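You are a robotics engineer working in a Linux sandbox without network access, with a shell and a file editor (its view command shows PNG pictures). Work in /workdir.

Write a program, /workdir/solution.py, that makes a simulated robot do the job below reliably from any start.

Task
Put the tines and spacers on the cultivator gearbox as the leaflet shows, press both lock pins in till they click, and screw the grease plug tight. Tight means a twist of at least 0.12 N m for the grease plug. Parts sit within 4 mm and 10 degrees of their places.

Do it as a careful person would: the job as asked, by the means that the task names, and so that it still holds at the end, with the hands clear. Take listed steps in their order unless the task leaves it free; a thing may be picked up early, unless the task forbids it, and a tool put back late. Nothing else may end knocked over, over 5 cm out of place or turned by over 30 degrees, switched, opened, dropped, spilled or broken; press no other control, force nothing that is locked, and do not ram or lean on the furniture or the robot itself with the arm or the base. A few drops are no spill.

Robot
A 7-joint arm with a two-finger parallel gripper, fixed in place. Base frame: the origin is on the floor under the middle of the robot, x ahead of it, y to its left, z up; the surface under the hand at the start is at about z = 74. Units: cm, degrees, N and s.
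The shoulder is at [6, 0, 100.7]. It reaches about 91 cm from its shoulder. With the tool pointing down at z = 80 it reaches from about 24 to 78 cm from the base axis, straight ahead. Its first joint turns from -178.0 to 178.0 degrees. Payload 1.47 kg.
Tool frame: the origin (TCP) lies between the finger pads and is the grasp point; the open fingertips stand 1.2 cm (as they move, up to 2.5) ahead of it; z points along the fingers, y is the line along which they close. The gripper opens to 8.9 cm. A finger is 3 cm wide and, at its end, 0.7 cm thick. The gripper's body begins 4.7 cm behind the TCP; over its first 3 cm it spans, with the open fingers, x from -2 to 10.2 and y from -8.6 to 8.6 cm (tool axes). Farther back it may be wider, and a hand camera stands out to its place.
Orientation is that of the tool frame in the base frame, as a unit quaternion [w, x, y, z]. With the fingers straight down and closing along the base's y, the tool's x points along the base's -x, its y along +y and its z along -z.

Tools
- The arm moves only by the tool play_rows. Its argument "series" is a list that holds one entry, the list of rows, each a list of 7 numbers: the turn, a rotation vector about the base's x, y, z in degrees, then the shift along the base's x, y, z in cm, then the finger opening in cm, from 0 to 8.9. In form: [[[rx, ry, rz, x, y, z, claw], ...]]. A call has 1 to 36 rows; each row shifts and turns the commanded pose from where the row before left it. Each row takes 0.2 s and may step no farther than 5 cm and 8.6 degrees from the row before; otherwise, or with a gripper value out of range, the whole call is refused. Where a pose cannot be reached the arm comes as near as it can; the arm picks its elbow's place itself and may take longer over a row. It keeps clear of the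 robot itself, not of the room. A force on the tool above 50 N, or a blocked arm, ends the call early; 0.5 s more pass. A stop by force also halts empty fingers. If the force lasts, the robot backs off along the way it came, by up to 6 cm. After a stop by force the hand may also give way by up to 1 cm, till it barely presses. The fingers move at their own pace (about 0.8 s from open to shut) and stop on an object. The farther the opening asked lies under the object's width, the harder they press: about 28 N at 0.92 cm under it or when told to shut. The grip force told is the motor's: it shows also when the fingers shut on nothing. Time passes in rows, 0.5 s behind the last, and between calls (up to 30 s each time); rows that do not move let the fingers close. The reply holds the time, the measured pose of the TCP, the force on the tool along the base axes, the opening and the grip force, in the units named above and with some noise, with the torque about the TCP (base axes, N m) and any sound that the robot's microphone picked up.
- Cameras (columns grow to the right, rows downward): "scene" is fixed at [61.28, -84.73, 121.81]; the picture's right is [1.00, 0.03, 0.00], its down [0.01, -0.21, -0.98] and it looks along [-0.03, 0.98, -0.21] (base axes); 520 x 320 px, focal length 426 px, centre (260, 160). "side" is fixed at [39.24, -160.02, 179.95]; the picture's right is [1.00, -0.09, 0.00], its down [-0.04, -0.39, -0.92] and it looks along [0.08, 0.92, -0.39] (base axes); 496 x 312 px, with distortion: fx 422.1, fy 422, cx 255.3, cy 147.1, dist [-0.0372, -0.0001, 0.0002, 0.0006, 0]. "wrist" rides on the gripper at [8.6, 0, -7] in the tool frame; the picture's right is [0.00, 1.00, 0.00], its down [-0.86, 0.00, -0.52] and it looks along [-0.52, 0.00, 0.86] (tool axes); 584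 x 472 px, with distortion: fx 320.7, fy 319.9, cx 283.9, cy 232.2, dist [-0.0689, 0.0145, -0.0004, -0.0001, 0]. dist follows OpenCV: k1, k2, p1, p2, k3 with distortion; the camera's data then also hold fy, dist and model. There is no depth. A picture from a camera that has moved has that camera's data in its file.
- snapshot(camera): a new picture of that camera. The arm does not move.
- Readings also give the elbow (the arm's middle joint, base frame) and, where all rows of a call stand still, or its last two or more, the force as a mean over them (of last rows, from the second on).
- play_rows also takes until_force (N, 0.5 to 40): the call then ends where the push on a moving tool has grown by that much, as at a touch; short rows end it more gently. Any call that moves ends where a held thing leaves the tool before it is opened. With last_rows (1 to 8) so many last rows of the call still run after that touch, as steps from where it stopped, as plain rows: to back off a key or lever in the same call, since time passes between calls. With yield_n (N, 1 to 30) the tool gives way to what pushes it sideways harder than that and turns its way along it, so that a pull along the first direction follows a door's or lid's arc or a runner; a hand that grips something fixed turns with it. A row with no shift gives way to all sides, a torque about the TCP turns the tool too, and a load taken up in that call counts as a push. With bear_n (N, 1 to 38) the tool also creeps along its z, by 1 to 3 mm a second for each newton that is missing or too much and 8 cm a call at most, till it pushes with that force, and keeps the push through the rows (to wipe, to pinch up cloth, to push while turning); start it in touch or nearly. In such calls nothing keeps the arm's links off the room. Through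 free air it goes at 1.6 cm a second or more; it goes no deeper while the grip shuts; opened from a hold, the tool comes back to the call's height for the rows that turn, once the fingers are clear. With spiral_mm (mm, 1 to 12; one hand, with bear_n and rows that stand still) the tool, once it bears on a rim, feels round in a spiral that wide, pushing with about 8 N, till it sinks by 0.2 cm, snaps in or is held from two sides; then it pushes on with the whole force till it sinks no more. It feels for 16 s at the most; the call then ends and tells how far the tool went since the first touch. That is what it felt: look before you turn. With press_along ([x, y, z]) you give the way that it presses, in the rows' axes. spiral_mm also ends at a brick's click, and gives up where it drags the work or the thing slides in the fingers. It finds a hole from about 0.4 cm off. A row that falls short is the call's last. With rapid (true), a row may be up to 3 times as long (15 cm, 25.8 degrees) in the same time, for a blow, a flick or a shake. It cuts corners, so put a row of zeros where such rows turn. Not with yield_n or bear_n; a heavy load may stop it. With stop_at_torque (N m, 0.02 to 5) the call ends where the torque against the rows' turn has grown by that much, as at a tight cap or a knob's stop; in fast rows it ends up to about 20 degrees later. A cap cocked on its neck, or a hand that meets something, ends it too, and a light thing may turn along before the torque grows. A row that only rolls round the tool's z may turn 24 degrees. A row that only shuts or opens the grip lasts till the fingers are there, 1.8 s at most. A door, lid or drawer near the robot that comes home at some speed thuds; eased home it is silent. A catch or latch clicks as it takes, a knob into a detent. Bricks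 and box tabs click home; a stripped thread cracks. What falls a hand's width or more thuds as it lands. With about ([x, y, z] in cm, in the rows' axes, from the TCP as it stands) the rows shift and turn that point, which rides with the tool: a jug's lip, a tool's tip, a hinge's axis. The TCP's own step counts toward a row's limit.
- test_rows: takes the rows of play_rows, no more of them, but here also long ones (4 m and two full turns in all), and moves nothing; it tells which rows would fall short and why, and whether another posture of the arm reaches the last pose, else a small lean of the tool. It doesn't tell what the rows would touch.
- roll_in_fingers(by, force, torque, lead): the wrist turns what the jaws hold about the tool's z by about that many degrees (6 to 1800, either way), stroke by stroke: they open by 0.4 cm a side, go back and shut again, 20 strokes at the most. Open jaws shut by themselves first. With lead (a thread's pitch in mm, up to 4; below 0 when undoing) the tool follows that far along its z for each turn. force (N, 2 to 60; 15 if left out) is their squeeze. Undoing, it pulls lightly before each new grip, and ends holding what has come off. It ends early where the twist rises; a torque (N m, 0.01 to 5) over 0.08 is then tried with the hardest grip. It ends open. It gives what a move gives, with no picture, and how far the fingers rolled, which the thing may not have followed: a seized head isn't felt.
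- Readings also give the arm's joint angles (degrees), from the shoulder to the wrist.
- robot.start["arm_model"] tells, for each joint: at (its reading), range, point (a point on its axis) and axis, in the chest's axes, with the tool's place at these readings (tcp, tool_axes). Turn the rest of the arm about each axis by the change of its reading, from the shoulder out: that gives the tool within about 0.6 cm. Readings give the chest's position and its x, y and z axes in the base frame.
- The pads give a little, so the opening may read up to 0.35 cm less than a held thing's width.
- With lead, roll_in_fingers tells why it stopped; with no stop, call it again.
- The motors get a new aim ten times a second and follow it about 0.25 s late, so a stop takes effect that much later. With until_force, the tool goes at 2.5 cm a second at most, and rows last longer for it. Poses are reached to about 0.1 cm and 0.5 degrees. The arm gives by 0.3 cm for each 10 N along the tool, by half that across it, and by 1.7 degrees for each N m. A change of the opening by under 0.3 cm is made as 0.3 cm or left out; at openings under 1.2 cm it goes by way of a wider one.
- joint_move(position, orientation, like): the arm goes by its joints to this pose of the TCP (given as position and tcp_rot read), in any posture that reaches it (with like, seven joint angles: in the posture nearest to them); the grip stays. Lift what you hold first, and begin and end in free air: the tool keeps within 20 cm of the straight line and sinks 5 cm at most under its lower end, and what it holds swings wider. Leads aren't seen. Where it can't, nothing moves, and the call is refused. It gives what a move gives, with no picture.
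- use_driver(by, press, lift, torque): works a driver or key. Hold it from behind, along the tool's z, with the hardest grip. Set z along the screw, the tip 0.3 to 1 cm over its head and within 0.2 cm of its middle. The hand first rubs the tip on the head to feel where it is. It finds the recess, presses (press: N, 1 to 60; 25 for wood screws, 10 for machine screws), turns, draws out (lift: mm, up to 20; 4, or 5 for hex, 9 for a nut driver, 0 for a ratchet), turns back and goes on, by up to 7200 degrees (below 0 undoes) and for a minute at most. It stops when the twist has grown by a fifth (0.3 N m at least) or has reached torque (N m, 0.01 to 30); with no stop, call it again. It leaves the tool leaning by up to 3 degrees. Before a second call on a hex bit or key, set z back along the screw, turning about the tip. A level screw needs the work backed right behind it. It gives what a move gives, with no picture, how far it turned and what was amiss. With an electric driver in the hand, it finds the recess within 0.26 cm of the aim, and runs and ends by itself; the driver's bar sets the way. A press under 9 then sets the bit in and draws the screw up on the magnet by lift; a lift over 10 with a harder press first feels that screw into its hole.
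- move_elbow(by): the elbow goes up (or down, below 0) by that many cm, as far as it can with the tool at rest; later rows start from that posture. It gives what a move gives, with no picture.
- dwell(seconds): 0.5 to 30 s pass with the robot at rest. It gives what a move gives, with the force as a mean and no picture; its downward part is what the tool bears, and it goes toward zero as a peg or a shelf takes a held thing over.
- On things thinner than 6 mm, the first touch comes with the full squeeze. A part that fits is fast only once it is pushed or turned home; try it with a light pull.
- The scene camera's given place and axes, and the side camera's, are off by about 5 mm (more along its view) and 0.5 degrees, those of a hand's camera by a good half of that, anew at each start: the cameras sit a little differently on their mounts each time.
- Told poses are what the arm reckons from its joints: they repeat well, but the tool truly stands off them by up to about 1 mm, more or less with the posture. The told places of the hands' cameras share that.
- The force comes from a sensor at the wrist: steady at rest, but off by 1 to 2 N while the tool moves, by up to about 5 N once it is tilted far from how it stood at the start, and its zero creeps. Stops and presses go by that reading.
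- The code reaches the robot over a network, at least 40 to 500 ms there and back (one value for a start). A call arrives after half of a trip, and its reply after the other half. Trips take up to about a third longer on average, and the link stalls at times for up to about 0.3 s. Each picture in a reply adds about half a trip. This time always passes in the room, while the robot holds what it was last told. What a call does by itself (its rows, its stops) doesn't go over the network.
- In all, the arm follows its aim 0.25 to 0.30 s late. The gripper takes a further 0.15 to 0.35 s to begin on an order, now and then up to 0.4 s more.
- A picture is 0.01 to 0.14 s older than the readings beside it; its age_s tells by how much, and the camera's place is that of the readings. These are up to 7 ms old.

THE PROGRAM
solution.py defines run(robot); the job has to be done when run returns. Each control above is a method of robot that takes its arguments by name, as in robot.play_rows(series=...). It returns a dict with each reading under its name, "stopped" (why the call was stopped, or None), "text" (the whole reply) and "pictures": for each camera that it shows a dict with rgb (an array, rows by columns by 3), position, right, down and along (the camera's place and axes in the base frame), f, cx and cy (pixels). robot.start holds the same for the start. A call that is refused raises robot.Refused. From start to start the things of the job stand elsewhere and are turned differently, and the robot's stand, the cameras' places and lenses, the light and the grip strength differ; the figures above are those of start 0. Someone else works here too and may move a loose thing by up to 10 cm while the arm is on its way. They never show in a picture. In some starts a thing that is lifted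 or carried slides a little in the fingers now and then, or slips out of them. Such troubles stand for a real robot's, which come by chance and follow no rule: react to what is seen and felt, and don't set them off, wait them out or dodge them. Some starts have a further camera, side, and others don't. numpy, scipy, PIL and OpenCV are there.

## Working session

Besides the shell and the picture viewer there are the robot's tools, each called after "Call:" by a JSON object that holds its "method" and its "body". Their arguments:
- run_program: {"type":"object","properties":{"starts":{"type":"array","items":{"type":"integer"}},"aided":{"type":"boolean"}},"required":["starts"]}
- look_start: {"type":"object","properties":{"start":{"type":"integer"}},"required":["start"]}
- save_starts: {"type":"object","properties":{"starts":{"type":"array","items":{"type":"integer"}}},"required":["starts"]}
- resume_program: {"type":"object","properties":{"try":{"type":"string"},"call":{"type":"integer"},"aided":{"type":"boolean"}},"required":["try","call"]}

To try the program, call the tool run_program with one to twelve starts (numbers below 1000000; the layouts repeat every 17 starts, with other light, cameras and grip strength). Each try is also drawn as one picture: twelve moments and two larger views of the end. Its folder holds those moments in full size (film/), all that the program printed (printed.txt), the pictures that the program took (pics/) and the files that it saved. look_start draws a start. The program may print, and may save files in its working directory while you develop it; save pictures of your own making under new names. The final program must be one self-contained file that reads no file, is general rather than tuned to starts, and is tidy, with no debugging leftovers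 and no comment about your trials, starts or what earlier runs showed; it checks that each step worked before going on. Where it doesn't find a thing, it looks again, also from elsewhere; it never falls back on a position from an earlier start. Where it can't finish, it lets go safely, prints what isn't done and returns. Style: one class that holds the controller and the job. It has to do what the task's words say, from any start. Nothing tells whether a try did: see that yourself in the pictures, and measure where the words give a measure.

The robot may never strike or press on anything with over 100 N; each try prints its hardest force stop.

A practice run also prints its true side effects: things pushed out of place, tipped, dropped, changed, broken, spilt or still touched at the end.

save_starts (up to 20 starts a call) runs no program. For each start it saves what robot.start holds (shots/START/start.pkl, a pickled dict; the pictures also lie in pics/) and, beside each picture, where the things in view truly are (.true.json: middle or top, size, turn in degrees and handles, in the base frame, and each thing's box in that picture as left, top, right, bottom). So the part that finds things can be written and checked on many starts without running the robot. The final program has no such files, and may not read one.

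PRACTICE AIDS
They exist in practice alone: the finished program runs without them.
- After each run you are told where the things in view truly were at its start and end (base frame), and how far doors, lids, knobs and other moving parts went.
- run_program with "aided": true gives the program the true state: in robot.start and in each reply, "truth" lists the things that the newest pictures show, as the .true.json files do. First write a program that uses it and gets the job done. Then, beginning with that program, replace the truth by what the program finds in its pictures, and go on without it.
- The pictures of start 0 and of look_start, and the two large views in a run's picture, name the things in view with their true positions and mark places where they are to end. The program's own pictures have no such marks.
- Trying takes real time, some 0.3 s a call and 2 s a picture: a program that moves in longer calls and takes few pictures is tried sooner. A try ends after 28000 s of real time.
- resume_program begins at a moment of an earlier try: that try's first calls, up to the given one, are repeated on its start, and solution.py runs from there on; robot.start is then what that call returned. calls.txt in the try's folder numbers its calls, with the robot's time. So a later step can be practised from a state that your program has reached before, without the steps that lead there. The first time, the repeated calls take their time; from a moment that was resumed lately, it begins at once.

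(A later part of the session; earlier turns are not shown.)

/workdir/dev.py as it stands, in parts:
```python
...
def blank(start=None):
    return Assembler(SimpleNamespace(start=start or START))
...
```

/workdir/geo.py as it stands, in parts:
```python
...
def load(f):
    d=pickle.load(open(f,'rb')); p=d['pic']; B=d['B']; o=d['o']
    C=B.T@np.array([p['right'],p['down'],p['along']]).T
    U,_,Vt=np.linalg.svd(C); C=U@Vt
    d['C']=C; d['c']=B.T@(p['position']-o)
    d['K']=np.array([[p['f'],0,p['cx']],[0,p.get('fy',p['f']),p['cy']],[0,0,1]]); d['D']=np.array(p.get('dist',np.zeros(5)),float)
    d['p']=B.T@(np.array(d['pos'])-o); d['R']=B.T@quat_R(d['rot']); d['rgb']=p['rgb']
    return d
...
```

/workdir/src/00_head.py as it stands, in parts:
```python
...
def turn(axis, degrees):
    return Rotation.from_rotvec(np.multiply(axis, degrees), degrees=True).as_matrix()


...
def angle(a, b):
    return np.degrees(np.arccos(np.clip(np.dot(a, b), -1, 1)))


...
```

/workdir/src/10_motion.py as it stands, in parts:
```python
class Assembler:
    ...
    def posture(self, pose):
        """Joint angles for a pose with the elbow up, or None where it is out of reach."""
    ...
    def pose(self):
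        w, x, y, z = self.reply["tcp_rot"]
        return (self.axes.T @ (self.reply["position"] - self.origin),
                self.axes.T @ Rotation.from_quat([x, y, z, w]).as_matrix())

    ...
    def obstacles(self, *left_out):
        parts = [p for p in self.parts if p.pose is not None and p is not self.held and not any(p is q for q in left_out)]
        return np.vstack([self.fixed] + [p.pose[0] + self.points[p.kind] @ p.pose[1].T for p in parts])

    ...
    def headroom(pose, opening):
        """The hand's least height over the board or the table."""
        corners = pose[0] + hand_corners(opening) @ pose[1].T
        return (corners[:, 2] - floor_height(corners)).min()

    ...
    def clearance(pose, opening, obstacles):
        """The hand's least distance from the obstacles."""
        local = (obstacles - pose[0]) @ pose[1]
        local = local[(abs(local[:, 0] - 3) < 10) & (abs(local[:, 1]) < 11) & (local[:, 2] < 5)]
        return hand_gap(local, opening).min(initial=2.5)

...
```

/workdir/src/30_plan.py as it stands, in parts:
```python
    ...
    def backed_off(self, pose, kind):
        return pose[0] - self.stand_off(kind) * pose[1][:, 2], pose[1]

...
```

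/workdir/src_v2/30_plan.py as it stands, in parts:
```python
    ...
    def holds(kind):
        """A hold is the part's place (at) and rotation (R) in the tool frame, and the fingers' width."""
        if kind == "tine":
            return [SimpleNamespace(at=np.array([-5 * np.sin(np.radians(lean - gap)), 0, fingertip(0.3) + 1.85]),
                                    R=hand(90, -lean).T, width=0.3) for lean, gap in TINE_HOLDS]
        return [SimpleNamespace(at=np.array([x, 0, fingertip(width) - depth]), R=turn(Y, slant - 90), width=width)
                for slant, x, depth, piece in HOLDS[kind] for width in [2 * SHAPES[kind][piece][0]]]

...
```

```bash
        if not self.arrives(*poses, step=step):
            raise RuntimeError("the arm fell short of a pose")

    def swing_to(self, pose, turns=()):
        """Go to a high pose by the joints, or through the turns where the robot finds no such way."""
        joints, (x, y, z, w) = self.posture(pose), Rotation.from_matrix(self.axes @ pose[1]).as_quat().tolist()
        held = self.held
        try:
            self.call("joint_move", position=(self.origin + self.axes @ pose[0]).tolist(), orientation=[w, x, y, z],
                      like=self.reply["joint angles"] if joints is None else joints.tolist())
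        except RuntimeError:
            if held is not self.held:
                raise
            self.free_move(*self.way_to(pose, turns))

'''
open('src/10_motion.py','w').write(m)

v=open('src/20_vision.py').read()
v=v.replace("        self.errs = errors[:-10].reshape(-1, 2) * 0.3; self.seen = seen\n","")
v=v.rstrip()+'''

    def view_from(self, place, angles):
        """The view from a place, or None if the arm cannot get there."""
        pose = (np.array(place, float), hand(*angles))
        if self.strain(pose) == np.inf:
            return None
        self.travel(pose, 8.9)
        return self.look()

    def find_board(self):
        """Find the foot plate from where the hand is, else from further places round the robot."""
        start, view = np.array(self.reply["position"]), self.new_view(self.reply)
        for bearing in (0, 0, 30, -30, 60, -60, 90, -90):
            self.origin, self.axes = np.r_[(turn(Z, bearing) @ start)[:2], BOARD_HEIGHT], np.eye(3)
            if view is None:
                self.swing_to((40 * Z, hand(np.degrees(np.arctan2(*self.origin[1::-1])), -31)))
                view = self.look()
            if self.match_plate(view, 70, 1.0, range(0, 180, 5)) > 0.3:
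                view = self.view_from(*SURVEY[0])
                if view and self.match_plate(view, 20, 0.5, range(-30, 31, 3)) > 0.45:
                    self.match_plate(view, 1, 0.125, np.arange(-3, 3.1, 0.5))
                    return view
            view = None
        raise RuntimeError("the gearbox is nowhere to be seen")

    def survey(self):
        """Find the board, measure it, and find the pins and the plug on it."""
        views = [self.find_board()]
        self.balance_colours(views[0])
        for count, viewpoint in enumerate(SEARCH[1:], 2):
            views += filter(None, [self.view_from(*viewpoint)])
            if count >= len(SURVEY) and self.calibrate(views) >= 9:
                break
        else:
            raise RuntimeError("the holes of the gearbox and the board are not seen well enough")
        pegs = [part for part in self.parts if part.kind in PEGS]
        for part in reversed(pegs):
            score, pose = self.find(part, views)[0]
            part.pose = pose if score > SURE[part.kind] else None
        for part in pegs:
            if part.pose is None:
                self.search(part)
        if pegs[0].pose[0][0] < pegs[1].pose[0][0]:
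            pegs[0].pose, pegs[1].pose = pegs[1].pose, pegs[0].pose

'''
open('src/20_vision.py','w').write(v)
h=open('src/00_head.py').read()
h=h.replace('BORE = 1.0\n','''# The score from which on a part counts as found.
SURE = {"dust cap": 0.52, "short spacer": 0.4, "long spacer": 0.36, "end collar": 0.52, "tine": 0.35, "lock pin": 0.36, "grease plug": 0.55}
BORE = 1.0
''')
open('src/00_head.py','w').write(h)

p=open('src/22_parts.py').read()
a=p.index("    def polish(")
p=p[:a]+'''    def score(self, windows, kind, pose):
        """How well a part at a pose explains the colours and edges in the windows, at best 1."""
        if kind == "tine" or not windows:
            return self.agreement(windows, kind, pose)
        offsets, clear, free = map(np.concatenate, zip(*[self.edge_matches(window, kind, pose, 1)[3:] for window in windows]))
        support = np.average(np.where(free, clear * np.exp(-0.5 * offsets ** 2), 0.2), weights=free + 0.3)
        return 0.65 * support + 0.35 * self.agreement(windows, kind, pose)

    def fit(self, windows, kind, pose, leeway, axes=np.eye(3)):
        """The pose near this one that fits the windows best, first by silhouettes and then by edges.

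        leeway is the pose's doubt along and about the axes."""
        def moved(x):
            return pose[0] + axes @ x[:3], turn(axes @ x[3:], 1) @ pose[1]

        def area_misses(x):
            wrong = [abs(window.votes) * self.draw(window, kind, moved(x)) - np.maximum(window.votes, 0) for window in windows]
            return np.concatenate([x / leeway] + [0.45 * cv2.GaussianBlur(image, (0, 0), blur).ravel() for image in wrong])

        def edge_misses(x):
            position, R = moved(x)
            return np.concatenate([x / leeway] + [
                0.5 * np.sqrt(clear / (1 + (2 * offsets / reach) ** 2)) * ((self.project(window.view, position + points @ R.T) - pixels) * normals).sum(1)
                for window, (points, pixels, normals, offsets, clear, _) in zip(windows, matches)])

        def improved(misses, x):
            steps = np.diag([0.06] * 3 + [1.0 if kind == "tine" else 3.0] * 3)[leeway > (0.02, 0.02, 0.02, 0.5, 0.5, 0.5)]
            J = np.column_stack([misses(x + step) - misses(x - step) for step in steps]) / 2
            change = np.clip(-np.linalg.solve(J.T @ J, J.T @ misses(x)), -12, 12) @ steps
            return min((x + t * change for t in (0, 0.4, 1, 2)), key=lambda x: np.square(misses(x)).sum())

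        x = np.zeros(6)
        for blur in (3, 2, 2, 1.2, 1.2) + (2, 1.2, 0.8, 0.8, 0.8) * (kind == "tine"):
            x = improved(area_misses, x)
        for reach in (4, 3, 2, 2, 1.5, 1) * (kind != "tine"):
            matches = [self.edge_matches(window, kind, moved(x), reach) for window in windows]
            x = improved(edge_misses, x)
        return moved(x)

    def fit_resting(self, windows, kind, pose):
        """The best fit near a pose with the part at rest on the board or the table: (score, pose)."""
        for _ in range(3):
            before, pose = pose, settled(self.points[kind], self.fit(windows, kind, pose, ON_LEVEL))
            if abs(pose[0][2] - before[0][2]) < 0.05:
                break
        inside = kind != "tine" and sunk(pose[0] + self.points[kind] @ pose[1].T) > 0.3
        return self.score(windows, kind, pose) - 0.3 * inside, pose

    def blobs(self, view, part):
        """The places on the table where a view shows about as much of the part's colour as the part has."""
        radius, start, end = SHAPES[part.kind][-1 if part.kind == "tine" else 0]
        mask = cv2.morphologyEx(np.uint8(self.evidence(view, part)[0][0] > 0.3), cv2.MORPH_CLOSE, np.ones((3, 3)))
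        _, _, boxes, middles = cv2.connectedComponentsWithStats(cv2.morphologyEx(mask, cv2.MORPH_OPEN, np.ones((4, 4))))
        places = self.on_level(view, middles[1:], 1.2 if part.kind == "tine" else 0.7 * radius)
        areas = boxes[1:, 4] * np.square(np.linalg.norm(places - self.camera(view)[0], axis=1) / view.focal[0])
        share = areas / max(np.pi * radius ** 2, 2 * radius * (end - start))
        return places[(share > 0.2) & (share < 4) & (abs(places[:, 0]) < 52) & (places[:, 1] > -23.5) & (places[:, 1] < 21)]

    def find_at(self, part, views, place):
        """The best fit of the part near a place, lying in any way: (score, pose)."""
        kind, windows, fits = part.kind, self.windows(views, part, place), [(0.0, None)]
        for turns in resting_turns(kind):
            guesses = [set_down(self.points[kind], (place, R)) for R in turns]
            guesses = sorted(((self.agreement(windows, kind, pose), pose) for pose in guesses), key=lambda guess: -guess[0])
            found = [self.fit_resting(windows, kind, pose) for agreement, pose in guesses[:3] if agreement > 0]
            if found and kind in PEGS and len(turns) > 1:
                position, R = max(found, key=lambda fit: fit[0])[1]
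                found.append(self.fit_resting(windows, kind, (position, turn(Z, 180) @ R)))
            fits += found
        return max(fits, key=lambda fit: fit[0])

    def find(self, part, views, near=np.zeros(3), within=np.inf):
        """Fits of the part wherever the views show its colour, the best first: (score, pose)."""
        places = []
        for place in (place for view in views for place in self.blobs(view, part)):
            if np.linalg.norm((place - near)[:2]) < within and all(np.linalg.norm(place - other) > 1 for other in places):
                places.append(place)
        return sorted([self.find_at(part, views, place) for place in places] + [(0.0, None)], key=lambda fit: -fit[0])

    def close_views(self, part, place):
        """Two views of a place from near and from different sides, where there are such."""
        obstacles, views, sights = self.obstacles(part), [], []
        tree, far = cKDTree(obstacles), 10 * (part.kind == "tine")
        for distance, tilt, heading in ((d + far, t, h) for d in (19, 25, 31) for t in (0, -20, 15) for h in (90, 0, 180, 45, 135, -45, -135, -90)):
            R = hand(heading, tilt)
            sight = R @ (-0.52, 0, 0.86)
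            pose = (place - distance * sight - R @ (8.6, 0, -7), R)
            if (len(views) < 2 and all(angle(sight, other) > 35 for other in sights) and self.clearance(pose, 8.9, obstacles) > 1.5
                    and tree.query(place - np.arange(3, distance, 0.5)[:, None] * sight)[0].min() > 1 and self.strain(pose) < 2):
                views.append(self.view_from(pose[0], (heading, tilt)))
                sights.append(sight)
        return views

    def examine(self, part, pose):
        """Look from near at what may be the part; True if it is, with its pose noted."""
        part.pose = pose
        views, part.pose = self.close_views(part, pose[0]), None
        windows = self.windows(views, part, pose[0])
        if not windows:
            return False
        fits = self.find(part, views, pose[0], 3)[:1] + [self.find_at(part, views, pose[0]), self.fit_resting(windows, part.kind, pose)]
        score, pose = max(fits, key=lambda fit: fit[0])
        if pose is not None:
            windows = self.windows(views, part, pose[0])
            propped = self.fit(windows, part.kind, pose, ANYHOW)
            score, pose = max((score, pose), (self.score(windows, part.kind, propped) - 0.06, propped), key=lambda fit: fit[0])
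        part.pose = pose if score > SURE[part.kind] else None
        return part.pose is not None

    def search(self, part):
        """Look for a part from place after place, beginning near where it was last."""
        views, examined = [], []
        for viewpoint in sorted(SEARCH, key=lambda viewpoint: np.linalg.norm((viewpoint[0] - part.near)[:2])):
            views += filter(None, [self.view_from(*viewpoint)])
            for score, pose in self.find(part, views[-3:])[:3]:
                if score > SURE[part.kind] - 0.02 * len(views) and all(np.linalg.norm(pose[0] - other) > 1.5 for other in examined):
                    examined.append(pose[0])
                    if self.examine(part, pose):
                        return
        raise RuntimeError("the %s is nowhere to be seen" % part.name)

    def locate(self, part):
        """Look at a part from where the hand is and bring its pose up to date; None if it is not there."""
        view, kind, before = self.look(), part.kind, part.pose
        windows = self.windows([view], part, before[0])
        pose = self.fit(windows, kind, before, ON_LEVEL)
        score = self.score(windows, kind, pose)
        if before is part.home:
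            pose = before if np.linalg.norm(pose[0] - before[0]) < 0.6 else pose
        elif kind != "tine" and not part.mounted:
            other, lying = self.find(part, [view], before[0], 2.5)[0]
            score, pose = (other, lying) if other > score + 0.08 else (score, pose)
        part.pose, part.near = pose if score > 0.55 * SURE[kind] else None, before[0]

    def see_held(self, part, least):
        """Look at the held part, and note how it sits in the fingers if that is more than least from what was thought."""
        before, (position, R) = self.held_pose(), self.pose
        windows = self.windows([self.look()], part, before[0])
        pose = self.fit(windows, part.kind, before, IN_HAND, R)
        apart = max(np.linalg.norm(pose[0] - before[0]), np.linalg.norm(rotvec(pose[1] @ before[1].T)) / 25)
        if apart > least and self.score(windows, part.kind, pose) > self.score(windows, part.kind, before) + 0.2 * least:
            part.hold = SimpleNamespace(at=R.T @ (pose[0] - position), R=R.T @ pose[1], width=part.hold.width)

'''
open('src/22_parts.py','w').write(p)
E
cat > src/30_plan.py <<'E'
    # ---------------------------------------------------------------- choosing a hold

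    @staticmethod
    def stand_off(kind):
        return 8.0 if kind == "tine" else 4.0

    def backed_off(self, pose, kind):
        return pose[0] - self.stand_off(kind) * pose[1][:, 2], pose[1]

    @staticmethod
    def lift(part):
        return (0.0 if part.mounted else 5.5 if part.kind == "tine" else 3.0) * Z

    @staticmethod
    def before_shaft(part):
        return np.array([part.side * (SHAFT_END + SHAPES[part.kind][0][2] + 0.9), 0, SHAFT_Z])

    def best_pose(self, kind, hold, place, opening, obstacles, way):
        """The easiest tool pose that has a part at a place, with room to back off and to go a way: (cost, pose)."""
        best = (np.inf, None)
        turns = [place[1] @ turn(X, spin) @ hold.R.T for spin in ([0] if kind == "tine" else range(0, 360, 10))]
        for R in sorted(turns, key=lambda R: R[2, 2]):
            pose, lean = (place[0] - R @ hold.at, R), angle(-R[:, 2], Z)
            cost = (lean / 60) ** 2
            if lean > 66 or cost >= best[0]:
                break
            if min(self.headroom(pose, width) for width in (opening, hold.width)) < 0.08:
                continue
            gap = min(self.clearance(pose, width, obstacles) for width in (opening, hold.width))
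            if gap < 0.08:
                continue
            near = [(pose[0] + t * step, R) for step in (way, -self.stand_off(kind) * R[:, 2]) for t in (0.3, 0.6, 1)]
            room = min(self.clearance(other, opening, obstacles) for other in near)
            cost += 2 * max(0, 0.6 - gap) + max(0, 1 - room)
            if room > 0.08 and cost < best[0]:
                best = min(best, (cost + max(self.strain(other) for other in (pose, near[2], near[5])), pose), key=lambda option: option[0])
        return best

    def takes(self, part, pose, holds, obstacles):
        """The ways to take a part that lies at a pose, the easiest first."""
        found = []
        lies = [pose] + [(pose[0], pose[1] @ turn(Z, 180))] * (part.kind not in PEGS + ("tine",))
        for hold, lie in ((hold, lie) for hold in holds for lie in lies):
            best = SimpleNamespace(cost=np.inf)
            for play, risk in ((1.6, 0), (1.0, 0.5), (0.55, 1.2)):
                if hold.cost + risk < best.cost:
                    cost, pick = self.best_pose(part.kind, hold, lie, hold.width + play, obstacles, self.lift(part))
                    if hold.cost + risk + cost < best.cost:
                        best = SimpleNamespace(cost=hold.cost + risk + cost, hold=hold, pick=pick, opening=hold.width + play)
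            found += [best] * int(best.cost < np.inf)
        return sorted(found, key=lambda take: take.cost)

    def plan(self, part, takes, places, way, obstacles):
        """The easiest pair of a take and one of the places, given as (cost, pose), to bring the part to; or None."""
        best, least = None, np.inf
        for take, (extra, place) in ((take, place) for take in takes for place in places):
            if take.cost + extra < least:
                cost, put = self.best_pose(part.kind, take.hold, place, take.hold.width + 1.0, obstacles, way)
                cost += take.cost + extra + (np.linalg.norm(rotvec(put[1] @ take.pick[1].T)) / 240 if put else 0)
                if cost < least:
                    best, least = SimpleNamespace(take=take, put=put, place=place, cost=cost), cost
        return best

    def plan_fitting(self, part, obstacles):
        takes = self.takes(part, part.pose, [hold for hold in self.holds[part.kind] if hold.fitting], obstacles)
        if part.kind in PEGS:
            proud = 1.4 if part.kind == "lock pin" else 0.0
            return self.plan(part, takes, [(0, (part.seat + proud * Z, frame_along(-Z)))], 3 * Z, obstacles)
        turns = [np.eye(3), turn(Z, 180)] if part.kind == "tine" else [frame_along(-part.side * X)]
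        return self.plan(part, takes, [(0, (part.seat, R)) for R in turns], self.before_shaft(part) - part.seat, obstacles)

    def plan_aside(self, part):
        obstacles = self.obstacles(part)
        takes = self.takes(part, part.pose, self.holds[part.kind], obstacles)
        return self.plan(part, takes[:25], self.rest_places(part), self.lift(part), obstacles) if takes else None

    def obstacles_in_turn(self, part):
        """What will be in the way of a part when its turn has come."""
        stack = [other for other in self.parts if part.kind in PEGS and other.kind not in PEGS]
        return np.vstack([self.obstacles(part, *stack)] + [other.seat + self.points[other.kind] for other in stack])

    def rest_places(self, part):
        """Free places to lay a part down, with the cost of taking it from there to fit it: (cost, pose)."""
        if part.kind == "tine":
            return [(abs(spin) / 40, (part.home[0] + 0.1 * Z, turn(X, spin) @ turn(Z, face))) for spin in range(-120, 121, 60) for face in (0, 180)]
        points, obstacles = self.points[part.kind], self.obstacles_in_turn(part)
        tree, spots = cKDTree(np.vstack([self.obstacles(part), obstacles])), []
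        for spot in sorted(grid((-15, 15), (-15, -13), (1, 1), step=1), key=lambda spot: -tree.query(spot)[0]):
            if len(spots) < 4 and all(np.linalg.norm(spot - other) > 3 for other in spots):
                spots.append(spot)
        turns = [frame_along(-Z)] * (part.kind != "lock pin") + [turn(Z, heading) for heading in range(0, 360, 30)] * (part.kind in PEGS)
        holds, places = [hold for hold in self.holds[part.kind] if hold.fitting], []
        for spot, R in ((spot, R) for spot in spots for R in turns):
            pose = set_down(points, (spot - 0.8 * R[:, 0] * (part.kind == "lock pin"), R))
            placed = pose[0] + points @ R.T
            if tree.query(placed)[0].min() > 0.5 and not floor_height(placed).any():
                places += [(take.cost, (pose[0] + 0.03 * Z, R)) for take in self.takes(part, pose, holds[:4 if part.kind == "lock pin" else 10], obstacles)[:1]]
        places += [(0.0, (part.home[0] + 0.1 * Z, part.home[1]))] if part.home else []
        return sorted(places, key=lambda place: place[0])[:14]

E
cat > src/40_job.py <<'E'
    # ---------------------------------------------------------------- handling

    def tool_for(self, part, place, near):
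        """The tool pose, turned as little as may be from near, that has the held part at a place."""
        if part.kind == "tine":
            R = place[1] @ part.hold.R.T
        else:
            now, wanted = near @ part.hold.R[:, 0], place[1][:, 0]
            if part.kind not in PEGS and now @ wanted < 0:
                wanted = -wanted
            R = turn(unit(np.cross(now, wanted)), angle(now, wanted)) @ near
        return place[0] - R @ part.hold.at, R

    def choose(self, part, obstacles):
        """A plan that fits the part among the obstacles, else one that lays it down in a better way."""
        fitting = self.plan_fitting(part, obstacles)
        aside = None if part.mounted or fitting and fitting.cost < 4 + 2 * part.moves else self.plan_aside(part)
        if aside and (not fitting or aside.take.cost < fitting.take.cost):
            return aside, False
        return fitting, True

    def approach(self, part, early):
        """Bring the open hand before a part and see that it is there; returns the plan, whether that fits it, and the grip's pose."""
        for _ in range(6):
            if part.pose is None:
                self.search(part)
            plan, fits = self.choose(part, self.obstacles_in_turn(part) if early else self.obstacles(part))
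            if plan is None or early and fits:
                return plan, fits, None
            before, take = part.pose, plan.take
            self.travel(self.backed_off(take.pick, part.kind), take.opening)
            self.locate(part)
            if part.pose and np.linalg.norm(part.pose[0] - before[0]) < 0.7 and angle(part.pose[1][:, 0], before[1][:, 0]) < 15:
                part.hold = take.hold
                pose = self.tool_for(part, part.pose, take.pick[1])
                if self.clearance(pose, take.opening, self.obstacles(part)) > 0:
                    return plan, fits, pose
        raise RuntimeError("it is not where it was just seen")

    def grip(self, part, pose):
        """Go the last way to a pose, close the fingers on the part and lift it."""
        self.free_move((pose[0] - 1.8 * pose[1][:, 2], pose[1]))
        for _ in range(2):
            if not self.move(pose, step=0.5, until_force=5) or np.linalg.norm(self.pose[0] - pose[0]) < 0.2:
                break
        else:
            self.leave_unknown(part, "the fingers met something on the way down")
        opening, width = self.opening, self.set_fingers(part.hold.width - 1.0)
        if not max(0.12, part.hold.width - 0.35) < width < part.hold.width + 0.25:
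            self.set_fingers(opening)
            self.leave_unknown(part, "the fingers closed to %.2f cm, they do not have it" % width)
        self.held = part
        self.free_move((pose[0] + self.lift(part), pose[1]), step=1.5)

    def leave_unknown(self, part, reason):
        self.move(self.backed_off(self.pose, part.kind), step=2.0)
        part.pose, part.near = part.pose if part.mounted else None, part.pose[0]
        raise RuntimeError(reason)

    def carry(self, part, place, near, least=0.4):
        """Bring the held part to a place in free air, by how it is seen to sit in the fingers."""
        self.travel(self.tool_for(part, place, near))
        if abs(self.reply["width"] - part.hold.width) > 0.4:
            raise RuntimeError("it has turned over in the fingers")
        self.see_held(part, least)
        self.settle_at(self.tool_for(part, place, near))

    def let_go(self):
        part = self.held
        part.pose, self.held = self.held_pose(), None
        self.set_fingers(self.reply["width"] + 1.0)
        self.free_move(self.backed_off(self.pose, part.kind), step=2.0)

    def lay_down(self, part, plan):
        self.carry(part, (plan.place[0] + self.lift(part), plan.place[1]), plan.put[1])
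        self.move(self.tool_for(part, plan.place, plan.put[1]), step=0.5, until_force=3)
        self.let_go()
        part.moves += 1
        part.pose = plan.place
        self.locate(part)

    def free_hand(self):
        """Lay down what the fingers still hold."""
        part = self.held
        if part and not part.mounted:
            take = SimpleNamespace(cost=0, hold=part.hold, pick=self.pose)
            plan = self.plan(part, [take], self.rest_places(part), self.lift(part), self.obstacles())
            if plan and abs(self.reply["width"] - part.hold.width) < 0.4:
                return self.lay_down(part, plan)
            self.travel((np.array([5.0 if self.pose[0][0] > 0 else -5.0, -14, 16]), hand(90 if self.held.kind == "tine" else 0)))
            self.shift(-16 * Z, step=0.5, until_force=3)
        if part:
            self.let_go()
            part.pose, part.near = part.pose if part.mounted else None, part.pose[0]

    def fetch(self, part, early=False):
        """Take a part in a hold that it can be fitted with, laying it down anew first where there is none.

        Early, it only sees to it that there will be such a hold when the part's turn has come."""
        for _ in range(4):
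            plan, fits, pose = self.approach(part, early)
            if plan is None:
                self.clear_round(part)
            elif early and fits:
                return plan
            else:
                self.grip(part, pose)
                if fits:
                    return plan
                self.lay_down(part, plan)
        raise RuntimeError("it cannot be laid so that it can be fitted")

    def clear_round(self, part):
        """Move a loose neighbour that keeps the fingers from a part."""
        for other in self.parts:
            if other.kind in PEGS and other is not part and other.pose and not other.mounted and np.linalg.norm(other.pose[0] - part.pose[0]) < 7:
                plan = self.plan_aside(other)
                if plan:
                    self.travel(self.backed_off(plan.take.pick, other.kind), plan.take.opening)
                    self.locate(other)
                    if other.pose and np.linalg.norm(other.pose[0] - plan.take.pick[0] - plan.take.pick[1] @ plan.take.hold.at) < 0.7:
                        other.hold = plan.take.hold
                        self.grip(other, self.tool_for(other, other.pose, plan.take.pick[1]))
                        self.lay_down(other, plan)
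                    return
        raise RuntimeError("the fingers cannot get at it where it lies")

    # ---------------------------------------------------------------- the job

    def feel_in(self, part, plan, start, way, gap, depth):
        """From the start, put the held part on the shaft or into its hole, which it meets after gap; True once it is depth in."""
        def gone():
            return (self.held_pose()[0] - start) @ way - gap

        for least in (0.4, 0.1, 0.1):
            self.carry(part, (start, plan.place[1]), plan.put[1], least)
            for _ in range(2):
                if gone() < depth:
                    self.shift(way * (depth + 0.7 - gone()), step=0.2, until_force=4)
            if gone() < depth:
                self.rest(30, bear_n=8, spiral_mm=5, press_along=(self.axes @ way).tolist())
            if gone() < depth:
                self.shift(way * (depth + 0.7 - gone()), step=0.2, until_force=4)
            if gone() > depth:
                return
            self.shift(-way * (gap + gone()), step=0.5)
        raise RuntimeError("it does not go in")

    def slide_on(self, part):
        plan, inward = self.fetch(part), -part.side * X
        if not part.mounted:
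            self.feel_in(part, plan, self.before_shaft(part), inward, 0.9, 0.9)
            part.mounted = True
        for options in ({"until_force": 8}, {"until_force": 8}, {"until_force": 12, "yield_n": 2}):
            self.shift(inward * ((part.seat - self.held_pose()[0]) @ inward + 0.3), step=0.5, **options)
            short = (part.seat - self.held_pose()[0]) @ inward
            if short < 0.15:
                break
        self.let_go()
        part.pose = (part.seat - max(short, 0) * inward, plan.place[1])
        if short > 0.3:
            raise RuntimeError("it stopped %.1f cm short of its place" % short)

    def set_in(self, part, mouth, depth):
        """Stand a peg in the hole whose mouth is at that height."""
        plan = self.fetch(part)
        self.feel_in(part, plan, np.r_[part.seat[:2], mouth + SHAPES[part.kind][1][2] + 0.6], -Z, 0.6, depth)
        self.let_go()
        part.mounted = True

    def lock_pin(self, part):
        if not part.mounted:
            self.set_in(part, SHAFT_FLAT, 0.25)
        top = part.seat + 0.95 * Z
        above = (top + (2.6 + fingertip(0)) * Z + 0.7 * part.side * X, hand(0 if part.side > 0 else 180))
        self.travel(above, 0.0)
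        for _ in range(4):
            self.heard = ""
            self.settle_at(above)
            self.shift(-2.9 * Z, step=0.3, until_force=3)
            if self.pose[0][2] - fingertip(0) < top[2] - 0.2:
                self.shift(3 * Z, step=1.5)
                part.pose, part.near, part.mounted = None, part.seat, False
                raise RuntimeError("it is not in its hole any more")
            self.rest(20, bear_n=36, yield_n=2)
            self.shift(3 * Z, step=1.5)
            if "snap" in self.heard or "click" in self.heard:
                part.pose = (part.seat, frame_along(-Z))
                return
        raise RuntimeError("it does not click")

    def screw_plug(self, part):
        if not part.mounted:
            self.set_in(part, BOSS_TOP, 0.2)
        grip = (np.r_[part.seat[:2], part.pose[0][2] + fingertip(2.5) - 0.5], hand(90))
        self.travel((grip[0] + 3 * Z, grip[1]), 4.0)
        self.settle_at(grip)
        for _ in range(4):
            stopped = self.call("roll_in_fingers", by=1440, force=15, torque=0.22, lead=1.5)
            if stopped:
                break
        sunk_by = grip[0][2] - self.pose[0][2]
        part.pose = (part.pose[0] - sunk_by * Z, part.pose[1])
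        self.set_fingers(4.5)
        self.shift(5 * Z)
        if "rose to the torque" not in (stopped or ""):
            raise RuntimeError("it did not get tight")

    def persist(self, part, step, *arguments):
        """Try a step till it works, freeing the hand after each mishap."""
        for _ in range(5):
            try:
                self.free_hand()
                return step(part, *arguments)
            except RuntimeError as trouble:
                print("%s: %s" % (part.name, trouble))
        raise RuntimeError("no success with the " + part.name)

    def run(self):
        try:
            self.survey()
            pegs = [part for part in self.parts if part.kind in PEGS]
            for part in pegs:
                self.persist(part, self.fetch, True)
            for part in self.parts:
                self.persist(part, {"lock pin": self.lock_pin, "grease plug": self.screw_plug}.get(part.kind, self.slide_on))
                part.done = True
        except RuntimeError as trouble:
            print("Stopped:", trouble)
        for last_step in (self.free_hand, lambda: self.free_move(*self.way_to(self.raised(self.pose, 30)))):
            try:
                last_step()
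            except RuntimeError as trouble:
                print("On leaving:", trouble)
        undone = [part.name for part in self.parts if not part.done]
        print("Not done: " + ", ".join(undone) if undone else "All parts are on, both pins clicked and the plug is tight.")


def run(robot):
    Assembler(robot).run()
E
sed -i 's/near=np.zeros(3), hold=None, mounted=False/near=np.zeros(3), hold=None, moves=0, mounted=False/' src/10_motion.py
cat > t_peg.py <<'E'
from dev import *
from multiprocessing import Pool
L={0:[(5.74,-10.83,-.5,-.87),(-7.65,-17.27,.74,-.67),(-1.8,-17.65)]}
runs={}
for r in sorted(glob.glob('runs/015_*')+glob.glob('runs/016_*')): runs.setdefault(int(r.split('start')[1])%17,r)
def d(a,p):
    R=p[1]; return 'lean%2.0f h%4.0f'%(angle(-R[:,2],Z),np.degrees(np.arctan2(R[1,0]+R[0,1],R[0,0]-R[1,1])))+str(a.posture(p).round().astype(int)[[3,5,6]])
def one(k):
    r=runs[k]; st=int(r.split('start')[1]); a=blank(pickle.load(open('shots/%d/start.pkl'%k,'rb'))); a.origin,a.axes,a.mount=pickle.load(open(r+'/cal.p','rb'))
    if not os.path.exists(r+'/pegs.p'):
        vs=[view_of(a,f) for f in sorted(glob.glob(r+'/*survey.pkl'))]; a.balance_colours(vs[0])
        for p in a.parts[:11:-1]: sc,p.pose=a.find(p,vs)[0]
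        ps=[p.pose for p in a.parts[12:]]
        pickle.dump(sorted(ps[:2],key=lambda q:-q[0][0])+ps[2:],open(r+'/pegs.p','wb'))
    for p,q in zip(a.parts[12:],pickle.load(open(r+'/pegs.p','rb'))): p.pose=q
    out=['== %d'%k]
    for p in a.parts[12:]:
        t=time.time(); pl,fits=a.choose(p,a.obstacles_in_turn(p))
        s='  %s %s %s '%(p.name[:7],p.pose[0].round(1),p.pose[1][:,0].round(1))
        if pl:
            h=pl.take.hold; s+='%s %.1f/%.1f w%.1f+%.1f sl%.0f %s > %s %s'%('FIT' if fits else 'aside',pl.take.cost,pl.cost,h.width,pl.take.opening-h.width,angle(h.R[:,0],Z),d(a,pl.take.pick),d(a,pl.put),'' if fits else str(pl.place[0][:2].round())+str(pl.place[1][:2,0].round(1)))
            if not fits: p.pose=pl.place; p.moves=1; q=a.plan_fitting(p,a.obstacles_in_turn(p)); s+=' then %.1f'%(q.cost if q else 99)
        else: s+='NONE'
        out.append(s+' %.0fs'%(time.time()-t))
    return '\n'.join(out)
with Pool(2) as P: print('\n'.join(P.map(one,list(map(int,sys.argv[1:])) or sorted(runs))))
E
export OMP_NUM_THREADS=1 OPENBLAS_NUM_THREADS=1; time python3 t_peg.py
```

```text
== 1
  right l [  1.2 -10.9   0.6] [-0.8  0.6  0. ] aside 3.4/4.9 w0.5+1.0 sl75 lean15 h -38[120  24 120] > lean15 h-120[ 125   24 -114] [ -5. -15.][0.5 0.9] then 1.6 3s
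  left lo [ -9.4 -17.5   0.6] [-0.5  0.9  0. ] aside 1.1/1.9 w1.3+1.6 sl90 lean 0 h 120[123  35  -8] > lean 0 h 180[120  36 -96] [ 15. -13.][-1.  0.] then 1.5 5s
  grease  [ 11.  -17.    1.6] [ 0. -0. -1.] FIT 0.0/0.3 w2.5+1.6 sl0 lean 0 h -50[130  34 138] > lean 0 h  10[71 74 88]  1s
== 2
  right l [  9.9 -15.6   0.6] [-0.2 -1.   0. ] aside 0.6/1.5 w1.3+1.6 sl75 lean15 h  77[125  51   8] > lean15 h  -0[133  37  60] [ 15. -15.][-1.  0.] then 2.0 3s
  left lo [ -5.4 -15.5   0.6] [0.6 0.8 0. ] FIT 0.8/2.0 w1.3+1.6 sl45 lean45 h  54[139  39 143] > lean45 h-150[ 78  74 -65]  1s
  grease  [  4.  -17.2   1.5] [ 0. -0. -1.] FIT 0.1/0.1 w2.5+1.6 sl0 lean 0 h  20[140  30  77] > lean 0 h  10[88 67 89]  1s
== 3
  right l [ 12.7 -15.4   0.6] [-0.7 -0.7  0. ] aside 2.8/3.4 w1.3+1.0 sl75 lean15 h  48[130  49  16] > lean15 h  -0[134  41  47] [ 15. -15.][-1.  0.] then 2.0 4s
  left lo [ -0.1 -20.4  -0.4] [ 0.7 -0.7  0. ] aside 1.4/2.1 w1.3+1.6 sl75 lean15 h 134[149  39 -28] > lean15 h 180[136  40 -49] [-15. -15.][1. 0.] then 2.0 3s
  grease  [  6.3 -16.    1.6] [ 0. -0. -1.] FIT 0.2/0.3 w2.5+1.6 sl0 lean 0 h-140[ 148   28 -141] > lean 0 h-170[ 104   63 -101]  1s
== 4
  right l [  9.2 -10.6   0.6] [0.8 0.6 0. ] aside 3.7/4.4 w0.5+0.6 sl90 lean 0 h-146[ 120   36 -138] > lean 0 h 180[137  30 -86] [ -7. -15.][1. 0.] then 3.1 3s
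  left lo [ -7.4 -10.8   0.6] [-0.3  1.   0. ] aside 4.8/5.7 w1.3+1.0 sl75 lean15 h -75[138  11 166] > lean15 h  -0[125  43  52] [ 15. -15.][-1.  0.] then 1.7 3s
  grease  [  3.8 -17.5   1.6] [ 0. -0. -1.] FIT 0.1/0.1 w2.5+1.6 sl0 lean 0 h  10[141  30  74] > lean 0 h  10[91 67 79]  1s
== 5
  right l [  3.2 -10.6   0.6] [-0.8  0.6  0. ] aside 1.8/2.6 w1.3+1.0 sl60 lean30 h -34[119  34  68] > lean30 h -30[130  31  64] [ -4. -14.][-0.9  0.5] then 2.5 3s
  left lo [ -0.7 -22.1  -0.4] [-1.   0.3  0. ] FIT 0.6/1.5 w1.3+1.6 sl45 lean45 h 162[ 134   52 -146] > lean45 h-150[ 92  59 -70]  1s
  grease  [  5.2 -14.4   1.6] [ 0. -0. -1.] FIT 0.0/0.1 w2.5+1.6 sl0 lean 0 h-150[ 121   37 -133] > lean 0 h-170[  72   73 -105]  1s
== 6
  right l [ 12.3 -10.4   0.6] [-0.2 -1.   0. ] aside 2.0/2.7 w1.3+1.6 sl90 lean 0 h-102[119  37 171] > lean 0 h 180[ 126   34 -115] [ 15. -15.][-1.  0.] then 2.0 3s
  left lo [ -4.  -14.6   0.6] [-0.8 -0.6  0. ] aside 0.3/1.3 w1.3+1.6 sl90 lean 0 h-145[ 136   31 -127] > lean 0 h 180[135  31 -80] [-13. -15.][-1.  0.] then 3.1 3s
  grease  [  2.7 -17.5   1.6] [ 0. -0. -1.] FIT 0.1/0.2 w2.5+1.6 sl0 lean 0 h-150[ 140   31 -132] > lean 0 h-170[  89   67 -106]  1s
== 7
  right l [ 0.9 11.5  0.6] [-0.3  0.9  0. ] NONE 0s
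  left lo [ -8.4 -17.    0.6] [ 1.  -0.3  0. ] aside 1.2/1.7 w1.3+1.6 sl90 lean 0 h -16[124  35 126] > lean 0 h   0[113  39 116] [-15. -15.][1. 0.] then 1.9 4s
  grease  [  3.2 -13.1   1.6] [ 0. -0. -1.] FIT 0.7/0.7 w2.5+1.6 sl0 lean 0 h-170[120  37 -93] > lean 0 h-170[ 71  74 -92]  1s
== 8
  right l [ 9.7 -9.4  0.6] [-0.6 -0.8  0. ] aside 3.6/4.3 w1.3+0.6 sl75 lean15 h-124[ 123   49 -151] > lean15 h 180[ 145   33 -119] [ 15. -15.][-1.  0.] then 2.0 3s
  left lo [-11.4 -19.5  -0.2] [0.8 0.6 0.2] aside 3.7/4.4 w1.3+0.6 sl105 lean 6 h-145[139  29 -97] > lean15 h-120[ 129   45 -139] [ -5. -15.][0.5 0.9] then 1.8 3s
  grease  [ -0.1 -16.4   1.6] [ 0. -0. -1.] FIT 0.2/0.5 w2.5+1.6 sl0 lean 0 h-110[ 146   29 -138] > lean 0 h-170[ 99  64 -84]  1s
== 10
  right l [  5.7 -14.7   0.6] [ 0.8 -0.7  0. ] aside 1.2/1.9 w1.3+1.0 sl75 lean15 h -41[145  42 152] > lean15 h   0[132  44 142] [-15. -15.][1. 0.] then 1.9 4s
  left lo [ -4.9 -13.9   0.6] [-0.8 -0.6  0. ] aside 0.7/1.6 w1.3+1.6 sl75 lean15 h-141[ 144   37 -131] > lean15 h 180[ 152   34 -128] [ 15. -15.][-1.  0.] then 1.8 3s
  grease  [  1.4 -10.3   1.6] [ 0.  0. -1.] FIT 0.4/0.6 w2.5+1.6 sl0 lean 0 h-120[ 146   29 -138] > lean 0 h-170[114  61 -89]  1s
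== 11
  right l [  2.8 -12.9   0.6] [-0.8 -0.7  0. ] aside 1.1/2.8 w1.3+1.6 sl90 lean 0 h-139[ 150   26 -123] > lean 0 h 180[153  26 -69] [ -5. -15.][-1.  0.] then 2.2 4s
  left lo [-5.6 -8.4  0.6] [ 0.5 -0.9  0. ] aside 2.4/5.3 w0.5+1.6 sl90 lean 0 h -61[144  28 171] > lean 0 h  90[139  29  33] [-14. -16.][0. 1.] then 2.7 4s
  grease  [ 10.  -17.6   1.6] [ 0.  0. -1.] FIT 0.6/1.2 w2.5+1.6 sl18 lean18 h -50[149  46 156] > lean18 h-170[ 113   64 -106]  4s
== 12
  right l [ 13.  -11.    0.6] [-0.8  0.6  0. ] FIT 2.4/3.5 w1.3+1.0 sl35 lean55 h 140[ 109   55 -137] > lean35 h -30[72 69 77]  0s
  left lo [-6.1 -8.5  0.6] [-0.6 -0.8  0. ] aside 2.0/2.8 w1.3+1.6 sl90 lean 0 h-129[ 113   39 -140] > lean 0 h 180[124  35 -79] [-13. -15.][-1.  0.] then 3.1 3s
  grease  [  4.  -11.3   1.2] [-1.  -0.3  0. ] aside 0.4/1.1 w2.5+1.6 sl90 lean 0 h-163[ 115   39 -118] > lean 0 h 150[123  35 -61] [ -5. -14.][-0.9  0.5] then 3.1 4s
== 13
  right l [  5.8 -15.8   0.6] [-1.  -0.1  0. ] FIT 1.7/3.0 w1.3+1.0 sl45 lean45 h-176[ 117   57 -138] > lean45 h -20[91 62 69]  0s
  left lo [-13.3 -19.5  -0.2] [-0.8  0.6  0.2] aside 4.0/5.0 w1.3+0.6 sl105 lean 6 h -36[115  43 160] > lean15 h-120[ 106   54 -140] [ -5. -15.][0.5 0.9] then 1.9 4s
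  grease  [  1.3 -16.4   1.6] [ 0. -0. -1.] FIT 0.4/1.1 w2.5+1.6 sl18 lean18 h -30[110  57 148] > lean18 h-170[ 66  76 -97]  2s
== 15
  right l [ -2.4 -17.7   0.6] [-1.   0.3  0. ] FIT 1.1/2.3 w1.3+1.6 sl45 lean45 h 164[ 126   56 -142] > lean45 h -30[66 77 70]  1s
  left lo [ -6.1 -15.8   0.6] [0.2 1.  0. ] aside 2.0/2.7 w1.3+1.6 sl90 lean 0 h  76[128  33   8] > lean 0 h 150[124  35 -65] [ -4. -13.][-0.9  0.5] then 2.1 4s
  grease  [ 12.8 -16.5   1.6] [ 0. -0. -1.] FIT 0.0/0.1 w2.5+1.6 sl0 lean 0 h -20[120  37  83] > lean 0 h  10[77 71 71]  1s
== 16
  right l [  5.4 -13.2   0.6] [ 0.7 -0.7  0. ] aside 0.4/1.0 w1.3+1.6 sl90 lean 0 h -42[132  32 137] > lean 0 h   0[123  35 119] [-15. -15.][1. 0.] then 1.6 3s
  left lo [-21.9 -20.6  -0.4] [-1.   0.2  0. ] FIT 1.4/2.4 w1.3+1.0 sl45 lean45 h 171[ 136   30 -145] > lean45 h-150[ 78  74 -65]  1s
  grease  [ 15.  -16.7   1.6] [ 0. -0. -1.] FIT 0.1/0.2 w2.5+1.6 sl0 lean 0 h  40[139  31  42] > lean 0 h  10[88 67 89]  1s
real	1m35.772s
user	2m46.920s
sys	0m4.542s
```

```bash
cd /workdir && cat > t11.py <<'E'
from dev import *
r='runs/015_start24'; a=blank(pickle.load(open('shots/7/start.pkl','rb'))); a.origin,a.axes,a.mount=pickle.load(open(r+'/cal.p','rb'))
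for p,q in zip(a.parts[12:],pickle.load(open(r+'/pegs.p','rb'))): p.pose=q
p=a.parts[12]; print(p.pose[0],p.pose[1][:,0],'shoulder',a.axes.T@(a.joint_points[0]-a.origin),a.joint_range)
ob=a.obstacles(p)
for h in a.holds[p.kind]:
    for spin in range(0,360,10):
        R=p.pose[1]@turn(X,spin)@h.R.T; pose=(p.pose[0]-R@h.at,R); lean=angle(-R[:,2],Z); o=h.width+0.55
        if lean<66 and a.headroom(pose,o)>0.05:
            c=a.clearance(pose,o,ob)
            if c>-0.2:
                j=a.posture(pose); j2=a.posture(a.backed_off(pose,p.kind)); print('w%.1f'%h.width,'up',-R[:,2],'cam',R[:,0],'c %.1f'%c,None if j is None else j.round(),None if j2 is None else j2[3].round())
E
python3 t11.py | head -50; grep -h "fall\|short" runs/0*/printed.txt | head
```

```text
[ 0.87 11.51  0.63] [-0.32  0.95  0.  ] shoulder [  9.18 -63.29  25.68] [[-175.  175.]
 [-116.  118.]
 [-175.  175.]
 [  -3.  181.]
 [-175.  175.]
 [ -95.  178.]
 [-175.  175.]]
w1.3 up [-0.08  0.25  0.97] cam [-0.31  0.91 -0.26] c 0.7 None None
w1.3 up [-0.08  0.25  0.97] cam [-0.31  0.91 -0.26] c -0.1 None None
w1.3 up [-0.08  0.25  0.97] cam [-0.31  0.91 -0.26] c 0.5 None None
w0.5 up [-0. -0.  1.] cam [-0.32  0.95  0.  ] c -0.2 None None
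w0.5 up [-0. -0.  1.] cam [-0.32  0.95  0.  ] c -0.0 None None
w0.5 up [0.23 0.35 0.91] cam [ 0.39 -0.89  0.24] c 0.2 None None
w0.5 up [0.37 0.4  0.84] cam [ 0.43 -0.87  0.22] c 0.0 None None
w0.5 up [-0.57  0.33  0.75] cam [ 0.04 -0.9   0.43] c -0.1 None None
w0.5 up [-0.44  0.38  0.81] cam [ 0.12 -0.88  0.47] c -0.1 None None
w0.5 up [-0.3   0.43  0.85] cam [ 0.2  -0.85  0.49] c 0.1 None None
w0.5 up [-0.16  0.47  0.87] cam [ 0.28 -0.82  0.5 ] c 0.2 None None
w4.1 up [0.32 0.11 0.94] cam [ 0.89  0.3  -0.34] c 0.2 None None
short at t 35.6 p [ 25.15 -13.04   3.2 ] lean [-0.1  0.2] h -0.3 F [ 0.  -0.3 -0.1] T [0.04 0.   0.  ] w 4.28 0.0 j [ 26   9 -12 141   4  30  57] D 33.5 
short gripped t 36.9 p [ 25.26 -13.04   3.2 ] lean [-0.1  0.2] h -0.3 F [ 0.1 -0.4  0.1] T [ 0.03 -0.01 -0.01] w 2.68 24.7 j [ 26   9 -12 141   4  30  57] D 33.6 
    short spacer [-24.47 -12.9    1.3 ] -90.0 90 [2.7, 2.7, 1.6]
    short spacer [ 24.47 -12.9    6.4 ] -82.0 90 [2.7, 2.7, 1.6]
short front t 42.6 p [19.23 -0.86 12.62] lean [24.9  0.4] h 0.2 F [ 0.1 -0.1 -0.2] T [-0.01  0.01 -0.01] w 2.68 24.8 j [ 42   2 -15 140  29  16  46] D 33.6 
short on t 45.0 p [16.12 -0.8  12.72] lean [24.9  0.4] h 0.2 F [ 0.1 -0.2 -0.1] T [-0.01  0.01 -0.01] w 2.68 25.1 j [ 44   0 -13 142  24  14  54] D 32.6 
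short home t 50.0 p [ 5.8  -0.75 12.74] lean [25.  -0.4] h -0.5 F [ 4.4  0.  -0.9] T [-0.02 -0.04 -0.01] w 2.68 24.8 j [ 47  -3  -4 147   1  11  88] D 30.8 
    short spacer [-24.47 -12.9    1.3 ] -90.0 90 [2.7, 2.7, 1.6]
    short spacer [ 5.02  0.04 11.1 ] 89.0 90 [2.7, 2.7, 1.6]
    short spacer [-24.47 -12.9    1.3 ] -90.0 90 [2.7, 2.7, 1.6]
```

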